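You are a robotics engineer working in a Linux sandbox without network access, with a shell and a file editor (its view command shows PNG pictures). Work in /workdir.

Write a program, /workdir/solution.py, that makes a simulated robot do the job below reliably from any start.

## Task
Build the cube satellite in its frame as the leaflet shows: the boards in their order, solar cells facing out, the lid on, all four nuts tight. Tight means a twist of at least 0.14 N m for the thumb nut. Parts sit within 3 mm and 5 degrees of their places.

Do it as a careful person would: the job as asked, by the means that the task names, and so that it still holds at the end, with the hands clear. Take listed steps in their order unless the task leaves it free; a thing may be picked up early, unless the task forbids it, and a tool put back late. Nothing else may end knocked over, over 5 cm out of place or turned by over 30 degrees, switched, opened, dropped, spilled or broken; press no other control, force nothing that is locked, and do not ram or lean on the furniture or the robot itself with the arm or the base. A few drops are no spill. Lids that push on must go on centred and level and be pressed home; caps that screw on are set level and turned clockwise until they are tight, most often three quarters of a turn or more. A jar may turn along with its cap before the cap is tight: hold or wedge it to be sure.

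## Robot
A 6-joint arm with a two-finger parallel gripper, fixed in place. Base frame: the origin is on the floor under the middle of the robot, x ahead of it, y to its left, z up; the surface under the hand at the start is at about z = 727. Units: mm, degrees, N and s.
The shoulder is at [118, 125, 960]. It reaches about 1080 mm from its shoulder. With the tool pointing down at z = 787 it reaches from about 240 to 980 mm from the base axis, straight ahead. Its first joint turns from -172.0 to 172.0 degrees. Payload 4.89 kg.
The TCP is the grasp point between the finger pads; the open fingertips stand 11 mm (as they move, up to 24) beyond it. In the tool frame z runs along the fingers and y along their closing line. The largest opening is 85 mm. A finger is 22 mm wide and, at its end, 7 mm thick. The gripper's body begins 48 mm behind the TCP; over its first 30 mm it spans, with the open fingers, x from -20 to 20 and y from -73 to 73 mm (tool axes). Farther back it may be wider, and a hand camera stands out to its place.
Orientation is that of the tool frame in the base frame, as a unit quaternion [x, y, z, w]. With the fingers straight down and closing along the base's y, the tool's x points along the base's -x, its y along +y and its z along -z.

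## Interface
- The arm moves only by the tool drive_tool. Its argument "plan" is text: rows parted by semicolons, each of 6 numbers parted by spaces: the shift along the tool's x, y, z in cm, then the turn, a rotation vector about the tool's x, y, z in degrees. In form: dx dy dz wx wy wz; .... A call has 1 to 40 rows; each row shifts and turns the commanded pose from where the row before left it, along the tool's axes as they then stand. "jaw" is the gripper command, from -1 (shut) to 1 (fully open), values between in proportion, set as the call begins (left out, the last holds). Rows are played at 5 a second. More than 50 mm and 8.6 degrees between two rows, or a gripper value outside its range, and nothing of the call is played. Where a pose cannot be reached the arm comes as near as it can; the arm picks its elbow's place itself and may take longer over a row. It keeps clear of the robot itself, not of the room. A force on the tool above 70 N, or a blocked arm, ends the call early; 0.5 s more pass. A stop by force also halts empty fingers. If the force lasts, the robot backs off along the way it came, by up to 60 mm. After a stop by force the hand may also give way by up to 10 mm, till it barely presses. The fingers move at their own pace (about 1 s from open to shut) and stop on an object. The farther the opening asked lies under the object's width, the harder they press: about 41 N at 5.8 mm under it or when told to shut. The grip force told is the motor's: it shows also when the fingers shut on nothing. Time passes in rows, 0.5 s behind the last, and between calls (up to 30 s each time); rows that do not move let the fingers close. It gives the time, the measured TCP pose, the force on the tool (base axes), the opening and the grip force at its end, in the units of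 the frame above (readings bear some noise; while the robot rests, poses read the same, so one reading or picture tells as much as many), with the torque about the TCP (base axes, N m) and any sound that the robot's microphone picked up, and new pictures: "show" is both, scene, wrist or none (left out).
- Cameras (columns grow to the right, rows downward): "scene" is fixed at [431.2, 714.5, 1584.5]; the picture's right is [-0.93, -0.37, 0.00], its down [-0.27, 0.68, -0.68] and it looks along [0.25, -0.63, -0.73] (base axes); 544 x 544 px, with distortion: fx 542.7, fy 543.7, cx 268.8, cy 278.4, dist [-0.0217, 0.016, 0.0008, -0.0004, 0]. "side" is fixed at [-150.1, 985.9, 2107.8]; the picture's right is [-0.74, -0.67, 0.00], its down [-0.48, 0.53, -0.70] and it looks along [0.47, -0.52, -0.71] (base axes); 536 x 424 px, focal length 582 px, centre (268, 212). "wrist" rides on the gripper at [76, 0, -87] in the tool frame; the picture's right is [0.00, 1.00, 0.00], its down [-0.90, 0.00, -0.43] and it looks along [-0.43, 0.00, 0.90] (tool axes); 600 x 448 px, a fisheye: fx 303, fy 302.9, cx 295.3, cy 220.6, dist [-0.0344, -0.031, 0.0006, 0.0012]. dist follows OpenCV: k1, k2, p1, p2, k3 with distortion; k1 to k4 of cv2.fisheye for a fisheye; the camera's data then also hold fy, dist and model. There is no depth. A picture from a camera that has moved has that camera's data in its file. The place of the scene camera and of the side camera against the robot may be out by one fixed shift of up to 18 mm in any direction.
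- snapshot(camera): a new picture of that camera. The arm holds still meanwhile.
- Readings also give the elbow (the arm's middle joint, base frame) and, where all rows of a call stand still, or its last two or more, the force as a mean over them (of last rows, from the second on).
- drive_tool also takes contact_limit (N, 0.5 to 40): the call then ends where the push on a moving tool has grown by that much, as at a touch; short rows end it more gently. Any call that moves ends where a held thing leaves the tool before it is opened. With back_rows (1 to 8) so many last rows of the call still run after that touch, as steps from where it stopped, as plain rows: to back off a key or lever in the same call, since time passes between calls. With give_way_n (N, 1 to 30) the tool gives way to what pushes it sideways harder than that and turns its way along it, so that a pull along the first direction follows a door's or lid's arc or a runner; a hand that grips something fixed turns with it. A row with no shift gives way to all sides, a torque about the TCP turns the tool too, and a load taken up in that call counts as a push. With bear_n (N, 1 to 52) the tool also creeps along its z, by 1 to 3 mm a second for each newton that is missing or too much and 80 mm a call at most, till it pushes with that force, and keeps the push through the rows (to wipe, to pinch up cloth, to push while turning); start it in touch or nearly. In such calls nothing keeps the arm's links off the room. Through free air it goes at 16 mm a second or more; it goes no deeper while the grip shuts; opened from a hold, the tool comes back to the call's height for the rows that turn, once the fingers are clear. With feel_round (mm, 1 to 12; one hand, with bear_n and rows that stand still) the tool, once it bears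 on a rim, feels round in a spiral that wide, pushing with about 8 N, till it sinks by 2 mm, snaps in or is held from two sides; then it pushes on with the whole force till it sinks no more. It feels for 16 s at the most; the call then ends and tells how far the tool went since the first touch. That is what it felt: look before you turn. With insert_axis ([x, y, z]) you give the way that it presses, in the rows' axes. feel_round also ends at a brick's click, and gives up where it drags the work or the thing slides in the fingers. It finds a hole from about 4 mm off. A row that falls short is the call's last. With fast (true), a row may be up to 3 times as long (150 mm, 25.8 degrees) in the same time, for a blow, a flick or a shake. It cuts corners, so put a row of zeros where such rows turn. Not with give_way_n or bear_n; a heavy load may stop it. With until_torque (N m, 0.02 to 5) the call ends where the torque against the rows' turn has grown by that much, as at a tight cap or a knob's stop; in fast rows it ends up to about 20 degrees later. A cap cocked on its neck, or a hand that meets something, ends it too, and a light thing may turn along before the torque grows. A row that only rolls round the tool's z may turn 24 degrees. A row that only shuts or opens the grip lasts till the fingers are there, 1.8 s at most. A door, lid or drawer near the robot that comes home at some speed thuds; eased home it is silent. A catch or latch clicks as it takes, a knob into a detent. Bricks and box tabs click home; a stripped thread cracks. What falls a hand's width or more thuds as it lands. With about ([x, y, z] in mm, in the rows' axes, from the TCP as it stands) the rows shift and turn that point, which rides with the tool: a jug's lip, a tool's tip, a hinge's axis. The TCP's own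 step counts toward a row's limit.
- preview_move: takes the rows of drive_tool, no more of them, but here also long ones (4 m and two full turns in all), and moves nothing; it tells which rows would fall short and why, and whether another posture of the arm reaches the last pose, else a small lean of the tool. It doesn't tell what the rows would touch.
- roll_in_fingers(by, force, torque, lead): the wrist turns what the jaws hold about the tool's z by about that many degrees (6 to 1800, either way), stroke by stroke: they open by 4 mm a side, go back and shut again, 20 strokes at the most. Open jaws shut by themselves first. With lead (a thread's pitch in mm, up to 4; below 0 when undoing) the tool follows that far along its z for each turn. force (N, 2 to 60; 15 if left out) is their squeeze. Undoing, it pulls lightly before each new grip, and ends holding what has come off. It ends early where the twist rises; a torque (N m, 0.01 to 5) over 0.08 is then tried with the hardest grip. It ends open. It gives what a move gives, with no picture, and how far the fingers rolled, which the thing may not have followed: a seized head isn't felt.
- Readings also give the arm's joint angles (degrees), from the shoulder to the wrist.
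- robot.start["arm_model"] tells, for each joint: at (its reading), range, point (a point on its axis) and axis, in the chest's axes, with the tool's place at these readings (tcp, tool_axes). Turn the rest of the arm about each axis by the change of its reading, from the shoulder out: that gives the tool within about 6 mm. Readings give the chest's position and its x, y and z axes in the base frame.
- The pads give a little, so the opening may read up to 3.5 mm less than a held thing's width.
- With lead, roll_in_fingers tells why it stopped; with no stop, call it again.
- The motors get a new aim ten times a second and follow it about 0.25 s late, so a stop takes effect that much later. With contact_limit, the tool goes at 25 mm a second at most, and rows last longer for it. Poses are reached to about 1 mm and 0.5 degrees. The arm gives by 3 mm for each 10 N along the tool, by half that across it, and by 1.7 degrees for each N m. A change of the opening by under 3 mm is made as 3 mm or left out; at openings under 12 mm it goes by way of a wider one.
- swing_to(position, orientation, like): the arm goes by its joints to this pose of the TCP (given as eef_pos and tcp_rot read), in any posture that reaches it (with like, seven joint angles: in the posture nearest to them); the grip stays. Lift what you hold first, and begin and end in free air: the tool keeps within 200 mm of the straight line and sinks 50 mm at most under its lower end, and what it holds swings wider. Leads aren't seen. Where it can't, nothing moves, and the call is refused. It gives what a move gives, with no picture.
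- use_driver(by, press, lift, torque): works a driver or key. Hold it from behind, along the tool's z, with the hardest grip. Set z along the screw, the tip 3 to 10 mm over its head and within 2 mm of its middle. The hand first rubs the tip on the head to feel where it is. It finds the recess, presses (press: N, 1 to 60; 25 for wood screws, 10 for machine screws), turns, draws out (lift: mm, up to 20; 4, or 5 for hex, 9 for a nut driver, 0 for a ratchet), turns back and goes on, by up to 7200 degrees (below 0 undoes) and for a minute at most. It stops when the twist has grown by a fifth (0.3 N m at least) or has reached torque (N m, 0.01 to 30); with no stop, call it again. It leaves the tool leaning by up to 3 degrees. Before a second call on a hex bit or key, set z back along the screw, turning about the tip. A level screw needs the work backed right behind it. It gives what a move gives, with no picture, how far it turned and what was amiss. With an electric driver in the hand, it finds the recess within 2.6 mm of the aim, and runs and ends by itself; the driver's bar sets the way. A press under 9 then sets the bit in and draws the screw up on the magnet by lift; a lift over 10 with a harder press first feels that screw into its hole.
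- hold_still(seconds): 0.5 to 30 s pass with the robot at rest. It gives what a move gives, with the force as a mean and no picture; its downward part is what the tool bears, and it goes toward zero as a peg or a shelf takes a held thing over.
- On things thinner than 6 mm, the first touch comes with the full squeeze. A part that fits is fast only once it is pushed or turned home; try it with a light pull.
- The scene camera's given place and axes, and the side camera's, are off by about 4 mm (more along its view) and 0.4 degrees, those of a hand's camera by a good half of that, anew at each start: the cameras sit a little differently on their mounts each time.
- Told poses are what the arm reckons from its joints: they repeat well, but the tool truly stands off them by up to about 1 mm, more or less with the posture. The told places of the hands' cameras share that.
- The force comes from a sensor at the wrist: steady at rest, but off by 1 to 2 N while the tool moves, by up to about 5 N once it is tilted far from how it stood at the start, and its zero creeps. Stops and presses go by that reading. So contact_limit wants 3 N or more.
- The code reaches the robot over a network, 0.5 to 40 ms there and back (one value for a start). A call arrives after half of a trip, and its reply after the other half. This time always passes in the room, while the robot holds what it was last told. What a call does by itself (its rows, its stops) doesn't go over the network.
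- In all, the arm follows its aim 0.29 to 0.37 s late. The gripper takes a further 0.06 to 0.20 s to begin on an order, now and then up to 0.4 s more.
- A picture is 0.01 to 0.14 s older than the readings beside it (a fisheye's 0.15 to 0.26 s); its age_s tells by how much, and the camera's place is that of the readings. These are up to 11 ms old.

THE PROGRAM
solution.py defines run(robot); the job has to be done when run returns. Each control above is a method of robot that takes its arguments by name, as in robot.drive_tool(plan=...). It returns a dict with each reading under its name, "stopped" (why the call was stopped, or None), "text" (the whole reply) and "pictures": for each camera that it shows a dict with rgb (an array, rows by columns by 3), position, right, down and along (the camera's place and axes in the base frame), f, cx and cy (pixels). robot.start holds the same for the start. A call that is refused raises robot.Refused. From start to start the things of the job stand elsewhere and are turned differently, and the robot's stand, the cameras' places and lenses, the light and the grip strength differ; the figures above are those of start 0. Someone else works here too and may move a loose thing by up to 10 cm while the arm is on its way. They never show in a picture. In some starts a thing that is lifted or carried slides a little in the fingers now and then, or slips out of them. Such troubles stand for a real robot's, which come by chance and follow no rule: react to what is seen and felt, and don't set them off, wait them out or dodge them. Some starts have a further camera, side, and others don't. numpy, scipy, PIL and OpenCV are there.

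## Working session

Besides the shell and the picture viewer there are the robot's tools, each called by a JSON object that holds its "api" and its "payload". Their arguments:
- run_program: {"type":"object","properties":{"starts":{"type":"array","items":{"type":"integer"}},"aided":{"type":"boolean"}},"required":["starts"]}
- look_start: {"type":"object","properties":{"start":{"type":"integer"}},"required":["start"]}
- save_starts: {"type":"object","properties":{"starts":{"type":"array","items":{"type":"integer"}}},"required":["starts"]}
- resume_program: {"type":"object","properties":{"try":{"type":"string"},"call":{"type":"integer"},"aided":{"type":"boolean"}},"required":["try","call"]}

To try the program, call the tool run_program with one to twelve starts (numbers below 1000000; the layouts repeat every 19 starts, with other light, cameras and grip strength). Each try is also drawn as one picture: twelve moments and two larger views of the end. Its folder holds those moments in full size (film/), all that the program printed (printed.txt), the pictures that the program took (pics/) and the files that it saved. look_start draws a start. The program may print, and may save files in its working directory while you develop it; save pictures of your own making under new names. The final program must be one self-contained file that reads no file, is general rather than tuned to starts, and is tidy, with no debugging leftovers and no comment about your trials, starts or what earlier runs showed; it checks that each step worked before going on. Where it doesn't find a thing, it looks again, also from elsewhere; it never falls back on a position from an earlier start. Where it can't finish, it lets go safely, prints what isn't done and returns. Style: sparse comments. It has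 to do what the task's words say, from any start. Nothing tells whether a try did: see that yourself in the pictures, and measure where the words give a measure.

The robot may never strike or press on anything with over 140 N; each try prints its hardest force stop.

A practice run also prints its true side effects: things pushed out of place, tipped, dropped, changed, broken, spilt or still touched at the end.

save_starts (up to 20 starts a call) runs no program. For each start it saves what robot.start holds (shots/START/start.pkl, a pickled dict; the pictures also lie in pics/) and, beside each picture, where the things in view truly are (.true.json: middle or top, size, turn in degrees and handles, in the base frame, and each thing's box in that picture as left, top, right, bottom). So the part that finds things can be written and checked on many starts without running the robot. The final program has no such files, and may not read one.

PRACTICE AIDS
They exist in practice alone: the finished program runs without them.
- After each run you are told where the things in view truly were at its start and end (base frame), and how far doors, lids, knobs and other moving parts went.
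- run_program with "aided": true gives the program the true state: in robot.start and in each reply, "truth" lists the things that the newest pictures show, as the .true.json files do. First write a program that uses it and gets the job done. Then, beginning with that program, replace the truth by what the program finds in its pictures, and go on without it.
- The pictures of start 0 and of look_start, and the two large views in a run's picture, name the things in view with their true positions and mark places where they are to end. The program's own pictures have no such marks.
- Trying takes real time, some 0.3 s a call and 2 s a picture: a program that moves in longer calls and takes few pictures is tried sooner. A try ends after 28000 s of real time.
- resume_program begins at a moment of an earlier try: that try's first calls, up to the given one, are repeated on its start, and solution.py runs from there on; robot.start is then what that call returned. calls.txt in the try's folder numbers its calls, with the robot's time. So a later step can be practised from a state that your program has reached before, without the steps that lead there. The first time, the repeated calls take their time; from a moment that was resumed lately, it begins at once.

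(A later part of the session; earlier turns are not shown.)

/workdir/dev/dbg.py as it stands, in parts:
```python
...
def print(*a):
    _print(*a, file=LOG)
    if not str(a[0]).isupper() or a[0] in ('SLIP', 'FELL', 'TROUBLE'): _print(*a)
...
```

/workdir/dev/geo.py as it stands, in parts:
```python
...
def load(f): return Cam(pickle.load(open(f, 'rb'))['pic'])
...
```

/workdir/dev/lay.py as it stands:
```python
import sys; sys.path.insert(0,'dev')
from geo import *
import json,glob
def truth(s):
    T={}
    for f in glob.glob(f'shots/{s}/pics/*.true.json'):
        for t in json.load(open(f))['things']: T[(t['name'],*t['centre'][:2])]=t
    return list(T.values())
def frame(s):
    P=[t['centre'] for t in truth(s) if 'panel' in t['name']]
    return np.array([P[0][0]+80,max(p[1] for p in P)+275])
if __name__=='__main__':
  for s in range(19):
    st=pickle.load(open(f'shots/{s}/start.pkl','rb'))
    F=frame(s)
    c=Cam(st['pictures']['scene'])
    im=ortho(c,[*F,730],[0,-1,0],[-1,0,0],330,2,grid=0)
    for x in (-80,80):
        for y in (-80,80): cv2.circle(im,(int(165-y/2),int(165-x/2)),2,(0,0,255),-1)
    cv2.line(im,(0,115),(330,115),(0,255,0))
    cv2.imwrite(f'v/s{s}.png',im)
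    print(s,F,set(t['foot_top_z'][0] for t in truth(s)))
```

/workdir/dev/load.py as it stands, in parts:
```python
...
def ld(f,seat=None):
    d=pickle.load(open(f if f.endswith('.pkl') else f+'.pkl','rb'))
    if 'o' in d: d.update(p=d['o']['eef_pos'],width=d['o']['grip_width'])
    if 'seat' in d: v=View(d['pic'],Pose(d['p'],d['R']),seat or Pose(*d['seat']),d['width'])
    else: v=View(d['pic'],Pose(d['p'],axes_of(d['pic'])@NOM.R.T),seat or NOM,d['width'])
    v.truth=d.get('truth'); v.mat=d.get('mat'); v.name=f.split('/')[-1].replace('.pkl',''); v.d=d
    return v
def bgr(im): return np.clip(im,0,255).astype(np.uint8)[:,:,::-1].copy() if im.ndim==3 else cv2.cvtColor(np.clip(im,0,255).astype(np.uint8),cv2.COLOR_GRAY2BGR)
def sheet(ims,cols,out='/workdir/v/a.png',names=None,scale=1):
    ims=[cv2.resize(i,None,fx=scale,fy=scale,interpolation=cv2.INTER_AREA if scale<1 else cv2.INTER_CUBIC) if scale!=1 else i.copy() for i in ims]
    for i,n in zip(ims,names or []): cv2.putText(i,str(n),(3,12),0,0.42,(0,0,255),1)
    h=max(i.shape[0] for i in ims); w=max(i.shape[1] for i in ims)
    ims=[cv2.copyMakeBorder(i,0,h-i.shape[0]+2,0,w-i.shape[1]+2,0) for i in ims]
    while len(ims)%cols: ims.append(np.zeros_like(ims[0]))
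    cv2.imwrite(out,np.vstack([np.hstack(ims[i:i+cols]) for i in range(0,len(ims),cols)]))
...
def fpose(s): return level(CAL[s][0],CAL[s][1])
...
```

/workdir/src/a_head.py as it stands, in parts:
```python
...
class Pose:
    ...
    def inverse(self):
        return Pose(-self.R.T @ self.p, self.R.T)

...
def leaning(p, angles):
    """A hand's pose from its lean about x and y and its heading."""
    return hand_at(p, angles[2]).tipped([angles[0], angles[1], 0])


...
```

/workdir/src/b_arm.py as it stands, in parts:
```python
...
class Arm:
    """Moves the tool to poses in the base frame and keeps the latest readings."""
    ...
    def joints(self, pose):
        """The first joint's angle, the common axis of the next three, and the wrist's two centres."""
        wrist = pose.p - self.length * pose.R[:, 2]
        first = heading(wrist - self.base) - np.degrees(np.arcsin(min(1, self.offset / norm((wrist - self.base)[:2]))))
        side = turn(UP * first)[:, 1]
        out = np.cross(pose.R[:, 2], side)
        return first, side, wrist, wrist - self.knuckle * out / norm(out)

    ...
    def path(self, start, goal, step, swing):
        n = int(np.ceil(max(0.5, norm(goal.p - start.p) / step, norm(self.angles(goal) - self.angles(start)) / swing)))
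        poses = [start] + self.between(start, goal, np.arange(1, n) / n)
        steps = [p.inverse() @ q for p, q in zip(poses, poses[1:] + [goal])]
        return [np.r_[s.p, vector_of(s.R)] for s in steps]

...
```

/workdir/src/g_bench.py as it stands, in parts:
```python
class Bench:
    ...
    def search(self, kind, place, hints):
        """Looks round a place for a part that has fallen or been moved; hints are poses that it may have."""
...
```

```bash
cd /workdir && cat dev/dbg.py dev/drops.py dev/mode.py dev/build.sh dev/ed.py dev/ev.py dev/load.py; ls dev runs | head -120
```

```text
# ---- debug wrapper (never part of the final program) ----
import pickle, sys, time
np.set_printoptions(suppress=True, precision=2, linewidth=200)
LOG = open('log.txt', 'w', buffering=1)
_print = print
def print(*a):
    _print(*a, file=LOG)
    if not str(a[0]).isupper() or a[0] in ('SLIP', 'FELL', 'TROUBLE'): _print(*a)
def who(depth=2):
    f = sys._getframe(depth); n = []
    while f and f.f_code.co_name != 'run':
        if f.f_code.co_name not in ('_drive', '_look', 'attempt', '<listcomp>', 'go', 'move', '_read'): n.append(f.f_code.co_name)
        f = f.f_back
    return '>'.join(n[::-1])
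_r = Arm.read
def _read(self, reply):
    _r(self, reply)
    if hasattr(self, 'aim'):
        _print(f"{reply['time']:.1f} {who()} p {self.pose.p.round(1)} a {self.angles(self.pose).round(1)} F {self.force.round(1)} M {reply['moment']} w {self.width} g {reply['gripper_force']} {(self.stopped or '')[:90]}", *[k for k in reply if 'reach' in k], file=LOG)
Arm.read = _read
_l = Arm.look; N = [0]
def _look(self):
    v = _l(self); N[0] += 1; w = who(); b = BUILDER[0]
    name = f"{N[0]:03d}_{w.replace('>look_from', '').replace('>look', '').split('>')[-1]}"
    held = b.held and b.arm.holding and (b.held.p, b.held.R)
    pickle.dump(dict(pic=v.picture, p=v.tool.p, R=v.tool.R, width=v.width, truth=self.reply.get('truth'), seat=(self.seat.p, self.seat.R), mat=b.bench.mat, held=held, kind=b.kind and b.kind.name,
                     frame=b.bench.frame and (b.bench.frame.p, b.bench.frame.R), time=self.reply['time']), open(name + '.pkl', 'wb'))
    _print('   PIC', name, file=LOG)
    if held and self.reply.get('truth'):
        c = (v.tool @ b.held)(UP * getattr(b.kind, 'height', 89) / 2)
        T = [t for t in self.reply['truth'] if b.kind.name in t['name']]
        if T:
            t = min(T, key=lambda t: norm(t['centre'] - c))
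            _print('   HELD', b.kind.name, 'true-believed (tool axes)', ((t['centre'] - c) @ v.tool.R).round(1), 'yaw', t['yaw'], round((v.tool @ b.held).yaw, 1), 'tilt', t['tilt'], file=LOG)
    return v
Arm.look = _look
BUILDER = []
_i = Builder.__init__
def _init(self, robot):
    BUILDER[:] = [self]; _i(self, robot)
Builder.__init__ = _init
def save_state(b, name):
    arm = b.arm; robot = arm.robot; arm.robot = None
    def plain(o):
        if isinstance(o, Pose): return ('Pose', o.p, o.R, o in b.bench.fallen)
        if isinstance(o, Part): return ('Part', o.name)
        if isinstance(o, set): return set()
        if isinstance(o, tuple): return [plain(x) for x in o]
        if isinstance(o, Box): return ('Box', plain(o.pose), o.half)
        if isinstance(o, list): return [plain(x) for x in o]
        if isinstance(o, dict): return {k.name: plain(v) for k, v in o.items()}
        return o
    d = dict(bench={k: plain(v) for k, v in vars(b.bench).items() if k != 'arm'}, seat=plain(arm.seat), told=plain(arm.told_seat), model=robot.start['arm_model'])
    arm.robot = robot
    pickle.dump(d, open(name, 'wb'))
def load_state(robot, name):
    d = pickle.load(open(name, 'rb'))
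    kinds = {k.name: k for k in (BATTERY, COMPUTER, RADIO, LID, NUT, PANEL)}
    fallen = set()
    def rich(o):
        if isinstance(o, tuple) and o and isinstance(o[0], str):
            if o[0] == 'Pose':
                p = Pose(o[1], o[2])
                if o[3]: fallen.add(p)
                return p
            if o[0] == 'Part': return kinds[o[1]]
            x = Box.__new__(Box); x.pose, x.half = rich(o[1]), o[2]; return x
        if isinstance(o, list): return [rich(x) for x in o]
        if isinstance(o, dict): return {kinds[k]: rich(v) for k, v in o.items()}
        return o
    robot.start['arm_model'] = d['model']
    if 'wrist' not in robot.start.get('pictures', {}):
        robot.start['pictures'] = robot.snapshot(camera='wrist')['pictures']
    b = Builder(robot)
    for k, v in d['bench'].items(): setattr(b.bench, k, rich(v))
    b.bench.fallen = fallen
    b.arm.seat, b.arm.told_seat = rich(d['seat']), rich(d['told'])
    return b
def truth(b, name, show='both'):
    b.arm.drive([STILL], show=show)
    return [(np.round(t['centre'] - b.bench.frame.p, 1), t['yaw'], t['tilt']) for t in b.arm.reply['truth'] if name in t['name']]

# practice only: lets parts go on purpose soon after they are lifted, then lets the real recovery run
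_drv = Arm.drive
SAB = dict(rows=None)
def _drive(self, rows, width=None, **o):
    if SAB['rows'] is not None and self.holding:
        n = SAB['rows']
        if n >= len(rows):
            SAB['rows'] -= len(rows)
        else:
            SAB['rows'] = None
            if n: _drv(self, rows[:n], width, **o)
            self.holding = False
            _drv(self, (rows[n:] + [STILL] * 3)[:3], self.width + 14)
            _drv(self, [STILL] * 5, 0, show='both')
            b = BUILDER[0]
            known = [(p @ kd.core).p for kd, p in b.bench.fitted + b.bench.loose() if kd is b.kind]
            T = [t for t in self.reply.get('truth', []) if b.kind.name in t['name'] and all(norm(t['centre'] - p) > 14 for p in known)]
            print('FELL', b.kind.name, [((t['centre'] - b.bench.frame.p).round().tolist(), t['tilt']) for t in T])
            raise Slipped('dropped on purpose')
    return _drv(self, rows, width, **o)
Arm.drive = _drive
def run(robot):
    b = Builder(robot); arm, bench = b.arm, b.bench
    rng = np.random.default_rng(SEED + int(abs(np.sum(robot.start['pictures']['wrist']['rgb'][::7, ::7].astype(int)))))
    b.attempt(bench.find_frame); b.attempt(bench.survey)
    steps = b.steps()
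    drops = MODE(rng)
    for k, step in enumerate(steps[:max(drops) + 1]):
        SAB['rows'] = int(rng.integers(*ROWS)) if k in drops else None
        save_state(b, f'state{k}.pkl'); print('STEP', k, step[0], arm.reply['time'])
        try:
            b.attempt(*step[1:])
        except (Trouble, Failure) as e:
            print('Stopped:', step[0], e); return
    print('All done.')
SEED, ROWS = 0, (1, 11)
MODE = lambda rng: [3, 4, 5, 6]
#!/bin/bash
# build.sh [extra files...]  : debug build; build.sh final : clean build
cd /workdir
if [ "$1" = final ]; then cat src/*.py > solution.py; else cat src/*.py dev/dbg.py "$@" > solution.py; fi
python3 -m py_compile solution.py && wc -l solution.py
def sub(f,a,b):
    f='/workdir/src/'+[x for x in ('a_head.py','b_arm.py','c_view.py','d_fit.py','e_frame.py','f_parts.py','g_bench.py','h_job.py') if x[0]==f][0]
    s=open(f).read(); assert s.count(a)==1,(f,a,s.count(a)); open(f,'w').write(s.replace(a,b))
def between(f,a,z,b):
    "replace from the start of a up to (not including) z"
    f='/workdir/src/'+[x for x in ('a_head.py','b_arm.py','c_view.py','d_fit.py','e_frame.py','f_parts.py','g_bench.py','h_job.py') if x[0]==f][0]
    s=open(f).read(); assert s.count(a)==1,(f,a,s.count(a)); i=s.index(a); j=s.index(z,i+1) if z else len(s); open(f,'w').write(s[:i]+b+s[j:])
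#!/usr/bin/env python3
"ev.py run_start pattern nth before after : compact log around an event"
import sys,re
L=open(f'/workdir/runs/{sys.argv[1]}/log.txt').read().split('\n'); out=[]; last=None
for l in L:
    if l.startswith('   PIC'): pic=l.split()[1]; continue
    if 'look_round' in l and 'stopped' not in l or 'look>drive' in l or 'look>look' in l or not l: continue
    m=re.match(r'([\d.]+) (\S+) p (.*)',l)
    if m:
        who=m[2].replace('>_drive','').replace('>drive','').replace('fit>','').replace('take>','')
        if re.search('travel|rise|settle',who) and 'stopped' not in l and 'reach' not in l and not (len(sys.argv)>6): continue
        r=re.sub(r' M \[[^]]*\]','',m[3]); r=re.sub(r' +',' ',r).replace('[ ','[').replace(' ]',']')
        r=r.replace('the force on the tool changed by as much as was asked','touch').replace('stopped in row','@'); r=re.sub('; the comm.*','',r)
        l=f'{float(m[1]):.0f} {who} {r[:150]}'
    elif re.match('EXAMINE|STRAYS',l): l=l[:170]+' '+pic
    out.append(l)
idx=[i for i,l in enumerate(out) if re.search(sys.argv[2],l)]
if sys.argv[3]=='all':
    for i in idx: print(out[i])
else:
    i=idx[int(sys.argv[3])]; print('\n'.join(out[max(0,i-int(sys.argv[4])):i+1+int(sys.argv[5])]))
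import sys,pickle,os,glob
_src=''.join(open(f).read() for f in sorted(glob.glob('/workdir/src/*.py')))
exec(compile(_src,'SRC','exec'))
np.set_printoptions(suppress=True, precision=2, linewidth=200)
NOM=Pose([76,0,-87],Rotation.from_matrix([[0,-0.9027,-0.4303],[1,0,0],[0,-0.4303,0.9027]]).as_matrix())
def ld(f,seat=None):
    d=pickle.load(open(f if f.endswith('.pkl') else f+'.pkl','rb'))
    if 'o' in d: d.update(p=d['o']['eef_pos'],width=d['o']['grip_width'])
    if 'seat' in d: v=View(d['pic'],Pose(d['p'],d['R']),seat or Pose(*d['seat']),d['width'])
    else: v=View(d['pic'],Pose(d['p'],axes_of(d['pic'])@NOM.R.T),seat or NOM,d['width'])
    v.truth=d.get('truth'); v.mat=d.get('mat'); v.name=f.split('/')[-1].replace('.pkl',''); v.d=d
    return v
def bgr(im): return np.clip(im,0,255).astype(np.uint8)[:,:,::-1].copy() if im.ndim==3 else cv2.cvtColor(np.clip(im,0,255).astype(np.uint8),cv2.COLOR_GRAY2BGR)
def sheet(ims,cols,out='/workdir/v/a.png',names=None,scale=1):
    ims=[cv2.resize(i,None,fx=scale,fy=scale,interpolation=cv2.INTER_AREA if scale<1 else cv2.INTER_CUBIC) if scale!=1 else i.copy() for i in ims]
    for i,n in zip(ims,names or []): cv2.putText(i,str(n),(3,12),0,0.42,(0,0,255),1)
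    h=max(i.shape[0] for i in ims); w=max(i.shape[1] for i in ims)
    ims=[cv2.copyMakeBorder(i,0,h-i.shape[0]+2,0,w-i.shape[1]+2,0) for i in ims]
    while len(ims)%cols: ims.append(np.zeros_like(ims[0]))
    cv2.imwrite(out,np.vstack([np.hstack(ims[i:i+cols]) for i in range(0,len(ims),cols)]))
import lay as _lay
def frame_of(s): return _lay.frame(s%19)
def things(s): return _lay.truth(s%19)
CAL=pickle.load(open('/workdir/dev/cal.pkl','rb'))
def ldc(s,n): return ld(f'/workdir/ds/{s}/{n}',Pose(*CAL[s][2]))
def fpose(s): return level(CAL[s][0],CAL[s][1])
def gridded(v,pose,half,step,g=10):
    im=bgr(v.plan(pose,half,step)); ov=im.copy(); n=round(half/step)
    for t in range(-int(half//g)*g,int(half)+1,g):
        k=round(t/step)+n; c=(0,0,255) if t==0 else (0,200,0)
        cv2.line(ov,(k,0),(k,2*n),c); cv2.line(ov,(0,k),(2*n,k),c)
    return cv2.addWeighted(im,.7,ov,.3,0)
dev:
ba0.py
base.py
build.sh
cal.pkl
cal0.npy
cases.py
collect.py
dbg.py
drops.py
e1.py
e14.py
e15.py
e2.py
e3.py
e4.py
e5.py
e6.py
e7.py
e8.py
e9.py
ed.py
ev.py
geo.py
lay.py
lg.sh
load.py
mode.py
mont.py
p1.py
p2.py
show.py
src_old1
src_old2
state20.pkl
stats.py
t1.py
t10.py
t11.py
t12.py
t13.py
t14.py
t2.py
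t3.py
t4.py
t5.py
t6.py
t7.py
t8.py
t9.py
v1.py
v2.py
v3.py
w1.py
w2.py
x1.py
x2.py
x3.py

runs:
002_start1
003_start0
004_start0
005_start0
006_start0
007_start0
008_start0
009_start0
010_start0
011_start0
011_start6
012_start1
012_start10
012_start2
012_start3
012_start4
012_start5
012_start7
012_start8
012_start9
013_start11
013_start12
013_start13
013_start14
013_start15
013_start16
013_start17
013_start18
014_start1
015_start1
016_start1
017_start1
017_start2
018_start0
018_start2
018_start3
018_start4
019_start0
019_start3
019_start4
019_start5
019_start6
019_start7
020_start1
021_start1
022_start1
023_start1
024_start1
024_start4
025_start0
025_start1
025_start2
025_start3
026_start1
026_start10
026_start4
026_start5
026_start6
026_start7
026_start8
```

View /workdir/start0/pics/000_scene.png

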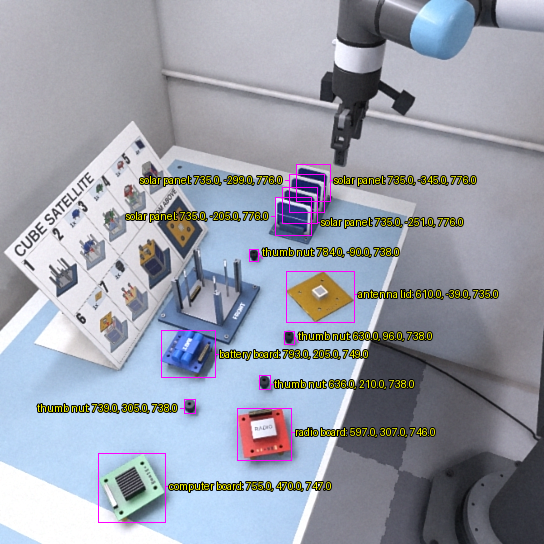

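```bash
cd /workdir && ls runs | tail -40 | tr '\n' ' '; ls runs/029_start9 | tr '\n' ' '; python3 dev/ev.py 029_start9 'Trouble' 0 8 50
```

```text
024_start1 024_start4 025_start0 025_start1 025_start2 025_start3 026_start1 026_start10 026_start4 026_start5 026_start6 026_start7 026_start8 026_start9 027_start1 027_start4 027_start5 027_start6 027_start7 027_start8 028_start4 028_start5 028_start6 028_start7 028_start8 029_start0 029_start1 029_start2 029_start3 029_start7 029_start9 030_start4 030_start5 030_start6 030_start8 031_start8 032_start10 032_start5 032_start6 032_start8 001_find_frame.pkl 002_find_frame.pkl 003_measure_frame.pkl 004_measure_frame.pkl 005_measure_frame.pkl 006_measure_frame.pkl 007_measure_frame.pkl 008_measure_frame.pkl 009_measure_frame.pkl 010_measure_frame.pkl 011_measure_frame.pkl 012_survey.pkl 013_survey.pkl 014_survey.pkl 015_survey.pkl 016_survey.pkl 017_survey.pkl 018_glance.pkl 019_pick.pkl 020_enter.pkl 021_glance.pkl 022_pick.pkl 023_enter.pkl 024_glance.pkl 025_pick.pkl 026_enter.pkl 027_glance.pkl 028_glance.pkl 029_glance.pkl 030_glance.pkl 031_search_round.pkl 032_search_round.pkl 033_search_round.pkl 034_search_round.pkl 035_examine_round.pkl 036_examine_round.pkl 037_examine_round.pkl calls.txt film film.png log.txt pics printed.txt solution.py 345 press_home [766. 74.1 856.2] a [-0.1 0.1 0.2] F [-1.2 -0.2 6.3] w 0.0 g 24.1 
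GAP solar panel -0.26
346 press_home [765.5 73.5 877.7] a [-0.1 0.1 0.2] F [0. 0.7 -0.4] w 12.1 g 0.1 
FOUND solar panel [ -80.2 -416.5   49.6] 90 0
GRIP None [ 0.  0. 78.] 180
360 pick>lower [685.6 -296.6 810.7] a [0.2 0.2 0.5] F [0.1 1. -0.1] w 23.6 g 0.0 
362 pick>grip [685.7 -295.8 810.7] a [0.5 0.2 0.5] F [0.4 2.4 0.1] w 3.2 g 25.1 
364 enter>carry>travel [693.2 -206.4 866.8] a [-0.2 -0.2 19.7] F [-0.2 0.5 0.5] w 0.0 g 23.9 @ 5: the held thing left the tool
Trouble: a part slipped out of the fingers.
366 recover>let_go>grip [692.7 -206.5 866.7] a [-0.1 -0.1 19.7] F [-0.8 0.6 -0.1] w 23.9 g 0.1 
367 recover>let_go [692.2 -206.8 911.6] a [-0.2 -0.2 19.7] F [0. 0.8 0.1] w 23.9 g 0.0 
STRAYS solar panel [(np.float64(0.49), array([  7., -50.,  69.])), (np.float64(0.47), array([-231., -485.,   35.])), (np.float64(0.56), array([ 127., -488.,   34.])), (np 034_search_round
407 find>examine>look_round>look_from>travel [874.4 -362.1 857.9] a [5. -11.2 43.3] F [-0.8 0.1 -0.1] w 85.1 g 0.2 @ 6: the arm was blocked (forearm on something outside)
Trouble: the arm was stopped on its way.
408 recover>let_go>grip [874.5 -362. 857.9] a [5. -11.2 43.3] F [-0.7 0.3 0.2] w 85.1 g 0.2 
409 recover>let_go [865.5 -365.4 902.] a [4.9 -11.4 43.2] F [0.1 -0.2 0.1] w 85.1 g 0.1 
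411 find>examine>look_round>look_from>travel [873.3 -368.4 890.5] a [5.8 -9.5 62.3] F [-0.7 0.2 0.3] w 85.1 g 0.1 @ 5: the arm was blocked (forearm on something outside)
Trouble: the arm was stopped on its way.
412 recover>let_go>grip [872.8 -368.2 890.] a [5.9 -9.5 62.3] F [-0.4 0. 0.3] w 85.1 g 0.2 
413 recover>let_go [866.8 -368.2 929.9] a [6.1 -9.2 62.5] F [-0.4 0.2 0.] w 85.1 g 0.1 
415 find>examine>look_round>look_from>travel [868.4 -357.5 929.9] a [6. -9.1 65.4] F [-0.3 -0.4 0.3] w 85.1 g 0.0 @ 3: the arm was blocked (forearm on something outside)
Trouble: the arm was stopped on its way.
416 recover>let_go>grip [868.4 -357.4 929.9] a [6.1 -9.2 65.5] F [-0.2 -0.7 0.4] w 85.1 g 0.1 
417 recover>let_go [861. -362.1 974.2] a [6.1 -9.2 65.5] F [0.1 0. -0.4] w 85.1 g 0.0 
420 find>examine>look_round>look_from>travel [869.4 -353.2 943.1] a [6.7 -8.2 76.9] F [-0.8 0.5 0.] w 85.1 g 0.0 @ 4: the arm was blocked (forearm on something outside)
Trouble: the arm was stopped on its way.
421 recover>let_go>grip [869.4 -353.1 943.1] a [6.7 -8.1 76.9] F [-0.4 0.7 0.3] w 85.1 g 0.0 
422 recover>let_go [862.9 -358.3 987.8] a [6.7 -8.2 76.9] F [-0.4 0.8 0.6] w 85.1 g 0.1 
423 find>examine>look_round>look_from>travel [869.6 -362.2 953.8] a [7. -7.2 84.4] F [-0.2 0.5 -0.2] w 85.1 g 0.0 @ 3: the arm was blocked
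Trouble: the arm was stopped on its way.
424 recover>let_go>grip [869.7 -362.3 953.9] a [7. -7.2 84.4] F [-0. 0.7 0.1] w 85.1 g 0.1 
425 recover>let_go [868. -363.1 972.] a [6.9 -7.3 84.2] F [-0.4 -0.9 -0.6] w 85.1 g 0.1 @ 4: the arm was blocked
426 find>examine>look_round>look_from>travel [871. -362.4 964.2] a [7. -7.4 86.7] F [-0.3 0.6 0.] w 85.1 g 0.1 @ 3: the arm was blocked
Trouble: the arm was stopped on its way.
427 recover>let_go>grip [871. -362.5 964.3] a [7. -7.4 86.7] F [-0.2 0.3 0.2] w 85.1 g 0.1 
428 recover>let_go [869.2 -362.9 980.3] a [6.9 -7.3 86.7] F [-0.7 1. 0.3] w 85.1 g 0.0 @ 3: the arm was blocked
430 find>examine>look_round>look_from>travel [873.1 -350.6 967.4] a [6.9 -7.3 89.4] F [0.1 -0.1 0.] w 85.1 g 0.0 @ 3: the arm was blocked
Trouble: the arm was stopped on its way.
431 recover>let_go>grip [873.1 -350.5 967.1] a [6.9 -7.3 89.4] F [-0.2 0.2 0.1] w 85.1 g 0.1 
433 recover>let_go [867.5 -356. 1011.7] a [6.9 -7.5 89.4] F [-0.6 0.9 0.2] w 85.1 g 0.1 
434 find>examine>look_round>look_from>travel [871. -360.4 979.6] a [7.4 -6.7 92.5] F [-0.4 1. 0.5] w 85.1 g 0.1 @ 3: the arm was blocked
Trouble: the arm was stopped on its way.
435 recover>let_go>grip [871. -360.3 979.6] a [7.4 -6.7 92.5] F [-0.5 0.7 0.4] w 85.1 g 0.1 
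436 recover>let_go [865.1 -365.9 1023.9] a [6.3 -7.9 92.8] F [-0.2 -0.2 0.1] w 85.1 g 0.0 
438 find>examine>look_round>look_from>travel [867.8 -354.3 1009.] a [6.6 -7.6 93.9] F [-0.6 0.3 0.2] w 85.1 g 0.0 @ 3: the arm was blocked
Trouble: the arm was stopped on its way.
Stopped: a step went wrong too often. Not done: front panel, lid, nut 1, nut 2, nut 3, nut 4.
439 let_go>grip [867.8 -354.2 1008.8] a [6.6 -7.6 94.] F [-0.1 0.2 0.3] w 85.1 g 0.0 
440 let_go [861.7 -358.3 1053.4] a [5.3 -8.9 94.] F [-0.1 0.3 0.] w 85.1 g 0.1 
```

```bash
cd /workdir && python3 -c "
import pickle,numpy as np
np.set_printoptions(suppress=True,precision=1)
d=pickle.load(open('shots/0/start.pkl','rb'))
m=d['arm_model']
for k in m: print(k, np.array(m[k]))
print(d['elbow'], d['chest position'])
"; grep -h "blocked" runs/0[23]*/log.txt | sed -E 's/ M \[[^]]*\]//' | cut -c1-230 | awk 'NR<=60'
```

```text
at [-24.7   7.    0.   94.4 101.3  90.  -24.6]
range [[-170.  170.]
 [ -95.  112.]
 [   0.    0.]
 [   2.  164.]
 [ -66.  273.]
 [-170.  170.]
 [-175.  175.]]
point [[  60.     0.     0. ]
 [ 117.6  125.4    0. ]
 [ 117.6  125.4    0. ]
 [ 110.   -15.3  421.8]
 [ 459.1 -175.6  344.2]
 [ 512.2  -60.2  344.2]
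 [ 602.9 -102.   244.1]]
axis [[ 0.   0.   1. ]
 [ 0.4  0.9  0. ]
 [ 0.   0.   0. ]
 [ 0.4  0.9  0. ]
 [-0.4 -0.9  0. ]
 [-0.9  0.4  0. ]
 [-0.   0.  -1. ]]
slides [False False False False False False False]
tcp [ 602.7 -102.   102.1]
tool_axes [[-1.  0.  0.]
 [ 0.  1.  0.]
 [-0.  0. -1.]]
[109.9, -15.0, 1381.9] [-0.0, -0.0, 960.3]
406.9 fit>take>find>examine>look_round>look_from>travel>drive p [ 874.4 -362.1  857.9] a [  5.  -11.2  43.3] F [-0.8  0.1 -0.1] w 85.1 g 0.2 stopped in row 6: the arm was blocked (forearm on something outside); the commanded pose 
410.7 fit>take>find>examine>look_round>look_from>travel>drive p [ 873.3 -368.4  890.5] a [ 5.8 -9.5 62.3] F [-0.7  0.2  0.3] w 85.1 g 0.1 stopped in row 5: the arm was blocked (forearm on something outside); the commanded pose i
415.1 fit>take>find>examine>look_round>look_from>travel>drive p [ 868.4 -357.5  929.9] a [ 6.  -9.1 65.4] F [-0.3 -0.4  0.3] w 85.1 g 0.0 stopped in row 3: the arm was blocked (forearm on something outside); the commanded pose i
419.7 fit>take>find>examine>look_round>look_from>travel>drive p [ 869.4 -353.2  943.1] a [ 6.7 -8.2 76.9] F [-0.8  0.5  0. ] w 85.1 g 0.0 stopped in row 4: the arm was blocked (forearm on something outside); the commanded pose i
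423.2 fit>take>find>examine>look_round>look_from>travel>drive p [ 869.6 -362.2  953.8] a [ 7.  -7.2 84.4] F [-0.2  0.5 -0.2] w 85.1 g 0.0 stopped in row 3: the arm was blocked; the commanded pose is now the measured one
425.3 recover>let_go>drive p [ 868.  -363.1  972. ] a [ 6.9 -7.3 84.2] F [-0.4 -0.9 -0.6] w 85.1 g 0.1 stopped in row 4: the arm was blocked; the commanded pose is now the measured one
426.5 fit>take>find>examine>look_round>look_from>travel>drive p [ 871.  -362.4  964.2] a [ 7.  -7.4 86.7] F [-0.3  0.6  0. ] w 85.1 g 0.1 stopped in row 3: the arm was blocked; the commanded pose is now the measured one
428.5 recover>let_go>drive p [ 869.2 -362.9  980.3] a [ 6.9 -7.3 86.7] F [-0.7  1.   0.3] w 85.1 g 0.0 stopped in row 3: the arm was blocked; the commanded pose is now the measured one
430.5 fit>take>find>examine>look_round>look_from>travel>drive p [ 873.1 -350.6  967.4] a [ 6.9 -7.3 89.4] F [ 0.1 -0.1  0. ] w 85.1 g 0.0 stopped in row 3: the arm was blocked; the commanded pose is now the measured one
434.0 fit>take>find>examine>look_round>look_from>travel>drive p [ 871.  -360.4  979.6] a [ 7.4 -6.7 92.5] F [-0.4  1.   0.5] w 85.1 g 0.1 stopped in row 3: the arm was blocked; the commanded pose is now the measured one
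438.4 fit>take>find>examine>look_round>look_from>travel>drive p [ 867.8 -354.3 1009. ] a [ 6.6 -7.6 93.9] F [-0.6  0.3  0.2] w 85.1 g 0.0 stopped in row 3: the arm was blocked; the commanded pose is now the measured one
540.7 fit>take>drag>drive p [1033.5 -430.4  801. ] a [-34.5 -59.7 -34.6] F [ 0.5 -1.6  9.5] w 60.0 g 0.0 stopped in row 6: the arm was blocked (forearm on something outside); the commanded pose i out of reach, approached as far as
623.5 fit>take>drag>drive p [1030.3 -424.1  821.9] a [-36.8 -64.5 -35.5] F [-2.   1.5  2.3] w 60.0 g 0.1 stopped in row 9: the arm was blocked (forearm on something outside); the commanded pose i out of reach, approached as far as
700.8 fit>take>drag>drive p [1025.8 -419.3  825.1] a [-37.5 -64.9 -36.1] F [-2.9  1.7  2.8] w 60.0 g 0.0 stopped in row 9: the arm was blocked (forearm on something outside); the commanded pose i
777.8 fit>take>drag>drive p [1029.6 -421.   830.5] a [-37.4 -66.7 -35.3] F [-2.7  0.5  0.1] w 60.0 g 0.0 stopped in row 9: the arm was blocked (forearm on something outside); the commanded pose i
855.1 fit>take>drag>drive p [1035.2 -427.8  818.5] a [-36.8 -64.2 -34.8] F [-2.2  1.1  3.5] w 60.0 g 0.0 stopped in row 8: the arm was blocked (forearm on something outside); the commanded pose i out of reach, approached as far as
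931.7 fit>take>drag>drive p [1025.6 -418.8  819.6] a [-37.2 -63.9 -36.2] F [1.2 2.3 2. ] w 60.0 g 0.0 stopped in row 9: the arm was blocked (forearm on something outside); the commanded pose i
1009.3 fit>take>drag>drive p [1030.9 -423.1  810.2] a [-36.1 -61.3 -36. ] F [-1.6  1.3  3. ] w 60.0 g 0.1 stopped in row 9: the arm was blocked (forearm on something outside); the commanded pose i out of reach, approached as far a
1089.0 fit>take>drag>drive p [1031.2 -424.5  817.1] a [-37.1 -63.6 -35.8] F [-3.9  0.4 -1.4] w 60.0 g 0.1 stopped in row 9: the arm was blocked (forearm on something outside); the commanded pose i out of reach, approached as far a
1166.3 fit>take>drag>drive p [1023.9 -417.4  814.2] a [-36.  -62.1 -35.8] F [0.1 2.5 5.5] w 60.0 g 0.1 stopped in row 9: the arm was blocked (hand on something outside); the commanded pose is n
1658.7 fit>take>pick>travel>drive p [ 514.3 -442.3  829.4] a [ 53.6 -72.8 -53.1] F [-6.7  1.6  3.3] w 24.5 g 0.2 stopped in row 4: the arm was blocked (forearm on something outside); the commanded pose i
1662.4 recover>let_go>drive p [ 484.2 -452.   837.3] a [ 53.9 -72.5 -52.9] F [-6.7  1.3  3.4] w 34.3 g 0.0 stopped in row 4: the arm was blocked (forearm on something outside); the commanded pose i
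1664.0 recover>search>rise>drive p [ 484.2 -451.3  949.2] a [ 53.4 -72.3 -53.6] F [-6.2  1.3  2.9] w 34.3 g 0.0 stopped in row 4: the arm was blocked (forearm on something outside); the commanded pose i
1666.5 recover>let_go>drive p [ 459.9 -467.9  947.1] a [ 53.7 -72.6 -53.8] F [-6.4  1.9  3.4] w 44.4 g 0.1 stopped in row 4: the arm was blocked; the commanded pose is now the measured one
1667.4 recover>search>rise>drive p [ 459.2 -464.8  950.4] a [ 54. -73. -55.] F [-6.7  1.4  3.1] w 44.4 g 0.0 stopped in row 1: the arm was blocked (forearm on something outside); the commanded pose i
1669.7 recover>let_go>drive p [ 447.1 -472.   946.3] a [ 54.7 -72.6 -55. ] F [-6.5  2.   3.1] w 54.4 g 0.1 stopped in row 4: the arm was blocked (forearm on something outside); the commanded pose i
1670.6 recover>search>rise>drive p [ 446.7 -468.8  950. ] a [ 55.  -73.1 -56.1] F [-7.   1.5  3.4] w 54.4 g 0.1 stopped in row 1: the arm was blocked (forearm on something outside); the commanded pose i
1673.8 recover>let_go>drive p [ 440.6 -460.2  942.2] a [ 55.5 -72.8 -55.9] F [-7.2  0.6  3.3] w 64.4 g 0.1 stopped in row 3: the arm was blocked (forearm on something outside); the commanded pose i
1675.7 recover>search>rise>drive p [ 439.9 -450.1  949.2] a [ 55.8 -73.5 -57.3] F [-6.5  1.8  3.6] w 64.4 g 0.1 stopped in row 1: the arm was blocked (forearm on something outside); the commanded pose i
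1679.2 recover>search>rise>drive p [ 404.7 -474.6  951.9] a [ 56.  -74.1 -58.3] F [-6.6  2.   3.4] w 74.5 g 0.1 stopped in row 1: the arm was blocked (forearm on something outside); the commanded pose i
1682.0 recover>let_go>drive p [ 400.1 -461.2  950.7] a [ 57.5 -73.2 -57.5] F [-7.   1.7  3.6] w 85.2 g 0.0 stopped in row 3: the arm was blocked (forearm on something outside); the commanded pose i
1684.1 recover>search>look_round>look_from>travel>drive p [ 398.7 -460.6  958.4] a [ 56.7 -71.7 -54.5] F [-6.6  1.5  4.3] w 85.2 g 0.1 stopped in row 3: the arm was blocked (forearm on something outside); the commanded pose i
1686.8 recover>let_go>drive p [ 396.  -455.   952.5] a [ 57.1 -71.5 -54.6] F [-6.7  0.9  3.7] w 85.2 g 0.1 stopped in row 3: the arm was blocked (forearm on something outside); the commanded pose i
1688.8 recover>search>look_round>look_from>travel>drive p [ 395.3 -454.2  961. ] a [ 56.3 -70.1 -51.6] F [-7.   2.   3.5] w 85.2 g 0.1 stopped in row 3: the arm was blocked (forearm on something outside); the commanded pose i
1005.1 fit>take>pick>lower>drive p [ 671.9 -174.3  792. ] a [ -69.7  -10.8 -170.6] F [1.7 0.1 0.1] w 24.0 g 0.2 stopped in row 10: the arm was blocked (forearm on something outside); the commanded pose 
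```

View /workdir/start0/pics/000_side.png

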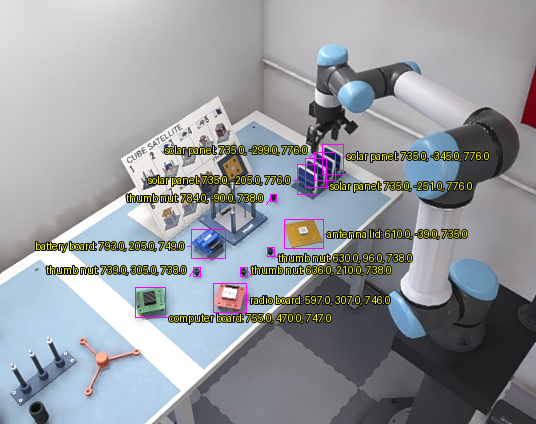

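```bash
cd /workdir && cat > /tmp/s.py <<'E'
import sys; sys.path.insert(0,'dev')
from load import *
fs=sorted(glob.glob('runs/029_start9/03[0-5]*.pkl'))
sheet([bgr(ld(f).rgb) for f in fs],3,names=[f.split('/')[-1] for f in fs],scale=0.8)
E
python3 /tmp/s.py
```

```text
(no output)
```

View /workdir/v/a.png

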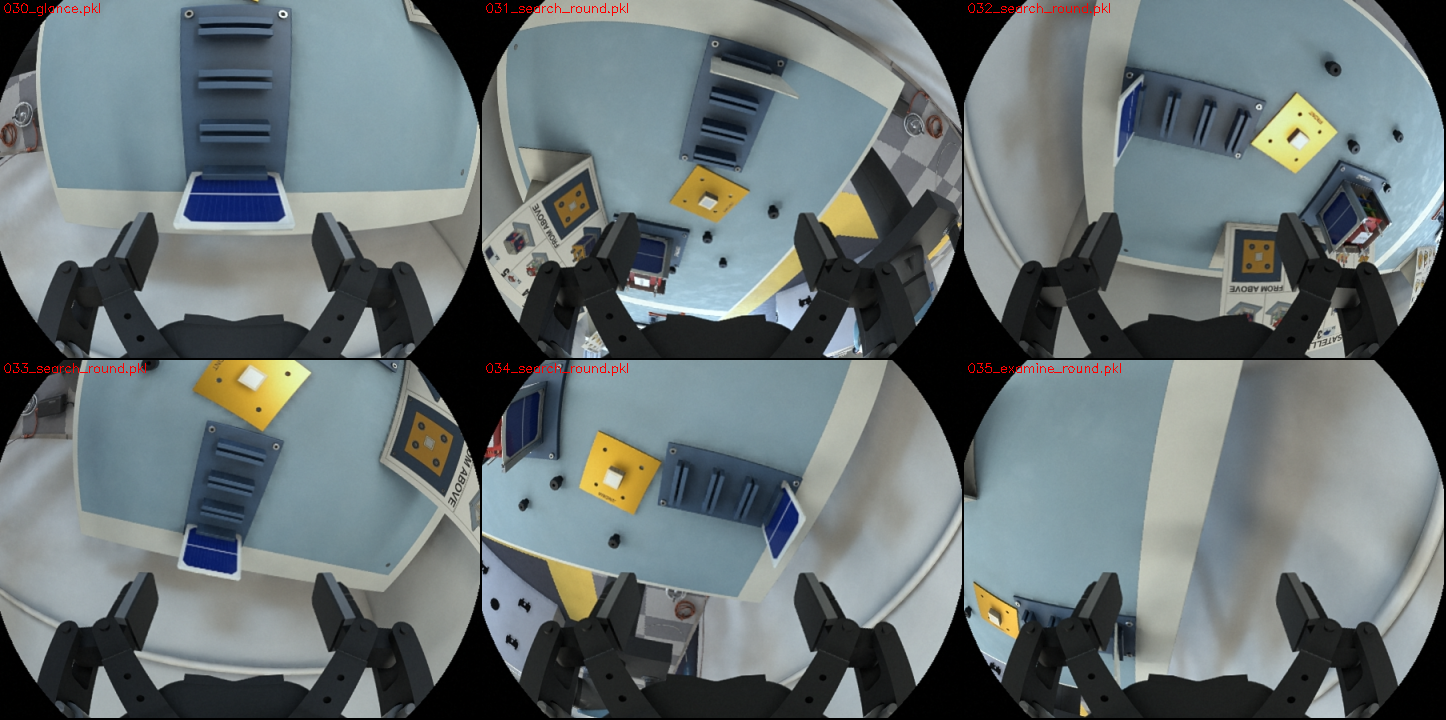

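```bash
cd /workdir && python3 - <<'E'
import glob,re,collections
import numpy as np
D=collections.defaultdict(list)
for f in sorted(glob.glob('runs/0[23]*/log.txt')):
    k=None
    for l in open(f):
        if l.startswith('ENTER'): k=' '.join(l.split()[1:3]).split('[')[0]; e=l.strip()
        if l.startswith('PUSH'):
            v=[float(x) for x in re.findall(r'-?\d+\.?\d*',l)]
            D[k].append(round(v[1]-v[0],1))
for k,v in D.items(): print(k,sorted(v))
E
python3 dev/ev.py 032_start6 'PUSH' 4 8 14
```

```text
battery board [5.4, 6.2, 6.3, 6.4, 6.5, 6.8, 6.9, 7.2, 7.3, 7.4, 7.5, 7.7, 7.8, 7.8, 7.9, 7.9, 8.0, 8.1, 8.4, 8.4, 8.5, 8.8, 9.1, 9.1, 9.1, 9.1, 9.1, 9.6, 9.7, 9.7, 10.1, 10.2, 10.4, 11.4]
computer board [5.3, 6.2, 6.3, 6.4, 6.5, 6.6, 6.6, 6.6, 6.7, 6.7, 6.8, 6.9, 7.0, 7.0, 7.1, 7.1, 7.1, 7.1, 7.2, 7.4, 7.4, 7.4, 7.5, 7.5, 7.5, 7.6, 7.6, 7.9, 8.0, 8.1]
radio board [5.7, 6.0, 6.1, 6.2, 6.4, 6.5, 6.6, 6.7, 6.7, 6.7, 6.8, 6.8, 6.9, 6.9, 7.1, 7.4, 7.7, 7.7, 7.8, 7.9, 8.2, 8.2, 8.7, 10.8]
solar panel [2.2, 2.2, 2.3, 2.3, 2.3, 2.4, 2.8, 3.4, 3.4, 3.4, 3.6, 3.8, 3.8, 4.1, 4.1, 4.1, 4.2, 4.3, 4.3, 4.3, 4.4, 4.4, 4.4, 4.4, 4.4, 4.5, 4.5, 4.5, 4.5, 4.6, 4.6, 4.6, 4.6, 4.6, 4.7, 4.8, 4.8, 4.8, 4.8, 4.8, 4.9, 4.9, 4.9, 5.0, 5.0, 5.0, 5.1, 5.1, 5.1, 5.2, 5.2, 5.3, 5.3, 5.3, 5.4, 5.5, 5.6, 5.6, 5.6, 5.6, 5.7, 5.7, 5.7, 5.7, 5.8, 5.8, 5.9, 6.1, 6.2, 6.5, 6.6, 6.7, 6.8, 6.8, 6.9, 7.3, 7.6, 9.9, 11.7]
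lid  [7.3, 7.3, 7.6, 7.7, 7.8, 8.0, 8.2, 8.2, 8.6]
thumb nut [5.6, 6.4, 6.9, 7.1, 7.4, 7.5, 7.9, 8.0, 8.0, 8.1, 8.4, 8.4, 8.6, 8.6, 9.0, 9.1, 9.1, 9.4, 10.2, 12.3]
GRIP None [30.  0. 88.] 90
613 pick>lower [555.8 -264.2 729.7] a [85. -29.8 -19.1] F [-7.1 0. 4.1] w 24.0 g 0.0 
614 pick>grip [555.7 -264.2 729.6] a [85. -29.8 -19.1] F [-7.1 0.1 4.] w 2.7 g 28.4 
628 enter>lower [944.2 -33.8 915.2] a [-0.2 -0.2 -179.9] F [-0.5 -0.6 0.8] w 2.7 g 28.7 
ENTER solar panel [ 0.8 -0.2 83.3] 0.0 -6.7
629 enter>engaged [944. -35.8 915.7] a [0.3 -0.2 -180.] F [0. 2.9 1.3] w 2.7 g 28.5 
630 enter>engaged [944.2 -31.8 915.7] a [-0.5 -0.2 -180.] F [-0.5 -2.4 1.1] w 2.7 g 28.6 
631 enter>engaged [944.2 -33.8 915.5] a [-0.1 -0.2 -180.] F [-0.8 -0.9 0.9] w 2.7 g 28.4 
PUSH [-2.9  2.4  0.9]
634 slide_down>lower [944.3 -34.1 875.2] a [0.3 -0. -180.] F [0. -0.1 0.8] w 2.7 g 28.9 
635 withdraw>release>grip [944.3 -34.1 875.2] a [0.3 0. -179.9] F [0. -0.3 1.2] w 12.8 g 0.0 
638 press_home>grip [943.3 -33.7 907.3] a [0.1 0.5 -179.9] F [-0.6 -0.5 0.8] w 0.0 g 27.9 
640 press_home [914.7 -33.9 866.1] a [-0.3 0.2 -179.9] F [-0.2 -0.2 1.] w 0.0 g 27.4 
642 press_home>lower [915.2 -34.1 855.6] a [-0.3 0.2 -179.9] F [-0.8 -0.2 1.6] w 0.0 g 27.5 @ 4: touch
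643 press_home [915.2 -34.3 855.3] a [-0.3 0.1 -179.9] F [-1.8 -0.2 6.4] w 0.0 g 24.3 
GAP solar panel -0.6
645 press_home [915.1 -34.2 877.] a [-0.3 0.1 -179.9] F [-0.1 -0.5 1.2] w 12.1 g 0.0 
STEP 5 right panel 644.7
FOUND solar panel [ -79.6 -370.1   49.5] 90 0
GRIP None [ 0.  0. 88.] 180
659 pick>lower [834.8 -450.6 820.1] a [0.2 -0. -0.1] F [-0.5 -0.5 0.9] w 24.5 g 0.1 
661 pick>grip [835.4 -449.3 820.1] a [0.2 -0. -0.1] F [-0.7 0.7 1.] w 2.7 g 28.8 
FELL solar panel [([-20.0, -275.0, 19.0], 90)]
```

```bash
cd /workdir && cat > /tmp/s.py <<'E'
import sys; sys.path.insert(0,'dev')
from load import *
import re
def arm_of(s):
    class R: pass
    r=R(); r.start=pickle.load(open(f'shots/{s}/start.pkl','rb')); return Arm(r)
for run in sorted(glob.glob('runs/0[23]*')):
    s=int(run.split('start')[1]); n=0
    if not os.path.exists(run+'/log.txt'): continue
    for l in open(run+'/log.txt'):
        if 'blocked' in l and 'outside' in l and n<4:
            n+=1
            p,a=[np.array(re.findall(r'-?\d+\.?\d*',x),float) for x in re.search(r' p \[(.*?)\] a \[(.*?)\]',l).groups()]
            arm=arm_of(s); F=fpose(s); pose=leaning(p,a)
            _,side,wrist,kn=arm.joints(pose); end=kn-arm.offset*side
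            I=F.inverse()
            print(run[5:],l.split('blocked')[1][:12],'tcp',I(p).round(),'wrist',I(wrist).round(),'kn',I(kn).round(),'end',I(end).round(),'side',side.round(2), 'Fy',F.p[1].round(), round(F.yaw,1))
E
python3 /tmp/s.py; ls shots | tr '\n' ' '
```

```text
029_start9  (forearm on tcp [ 109. -482.  131.] wrist [  62. -503.  368.] kn [ -19. -445.  357.] end [ -97. -554.  357.] side [0.58 0.81 0.  ] Fy 120.0 -0.0
029_start9  (forearm on tcp [ 108. -488.  164.] wrist [  68. -512.  401.] kn [ -13. -454.  394.] end [ -91. -563.  394.] side [0.58 0.81 0.  ] Fy 120.0 -0.0
029_start9  (forearm on tcp [ 103. -477.  203.] wrist [  65. -502.  441.] kn [ -17. -445.  434.] end [ -94. -554.  434.] side [0.58 0.82 0.  ] Fy 120.0 -0.0
029_start9  (forearm on tcp [ 104. -473.  217.] wrist [  69. -501.  454.] kn [ -12. -444.  449.] end [ -89. -553.  449.] side [0.58 0.82 0.  ] Fy 120.0 -0.0
030_start6  (forearm on tcp [ 118. -350.   75.] wrist [ -77. -237.  161.] kn [-108. -218.   68.] end [-178. -333.   68.] side [0.52 0.85 0.  ] Fy -80.0 0.1
030_start6  (forearm on tcp [ 115. -344.   95.] wrist [ -87. -228.  161.] kn [-110. -214.   65.] end [-180. -329.   65.] side [0.52 0.86 0.  ] Fy -80.0 0.1
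030_start6  (forearm on tcp [ 111. -339.   99.] wrist [ -92. -222.  161.] kn [-114. -209.   65.] end [-183. -324.   65.] side [0.52 0.86 0.  ] Fy -80.0 0.1
030_start6  (forearm on tcp [ 114. -341.  104.] wrist [ -91. -226.  161.] kn [-111. -214.   63.] end [-180. -328.   63.] side [0.52 0.86 0.  ] Fy -80.0 0.1
032_start6  (forearm on tcp [-401. -362.  103.] wrist [-596. -505.  101.] kn [-596. -506.  201.] end [-727. -534.  201.] side [0.98 0.2  0.  ] Fy -80.0 0.1
032_start6  (forearm on tcp [-431. -371.  111.] wrist [-625. -515.  109.] kn [-625. -517.  209.] end [-758. -537.  209.] side [0.99 0.16 0.  ] Fy -80.0 0.1
032_start6  (forearm on tcp [-431. -371.  223.] wrist [-626. -514.  223.] kn [-626. -514.  323.] end [-758. -534.  323.] side [0.99 0.16 0.  ] Fy -80.0 0.1
032_start6  (forearm on tcp [-456. -384.  224.] wrist [-651. -528.  221.] kn [-650. -530.  321.] end [-784. -546.  321.] side [0.99 0.11 0.  ] Fy -80.0 0.1
032_start8  (forearm on tcp [ -92. -294.   66.] wrist [-127.  -69.  147.] kn [-203.  -58.   82.] end [-222. -191.   82.] side [0.14 0.99 0.  ] Fy 120.0 -0.1
0 1 10 11 12 13 14 15 16 17 18 2 3 4 5 6 7 8 9 
```

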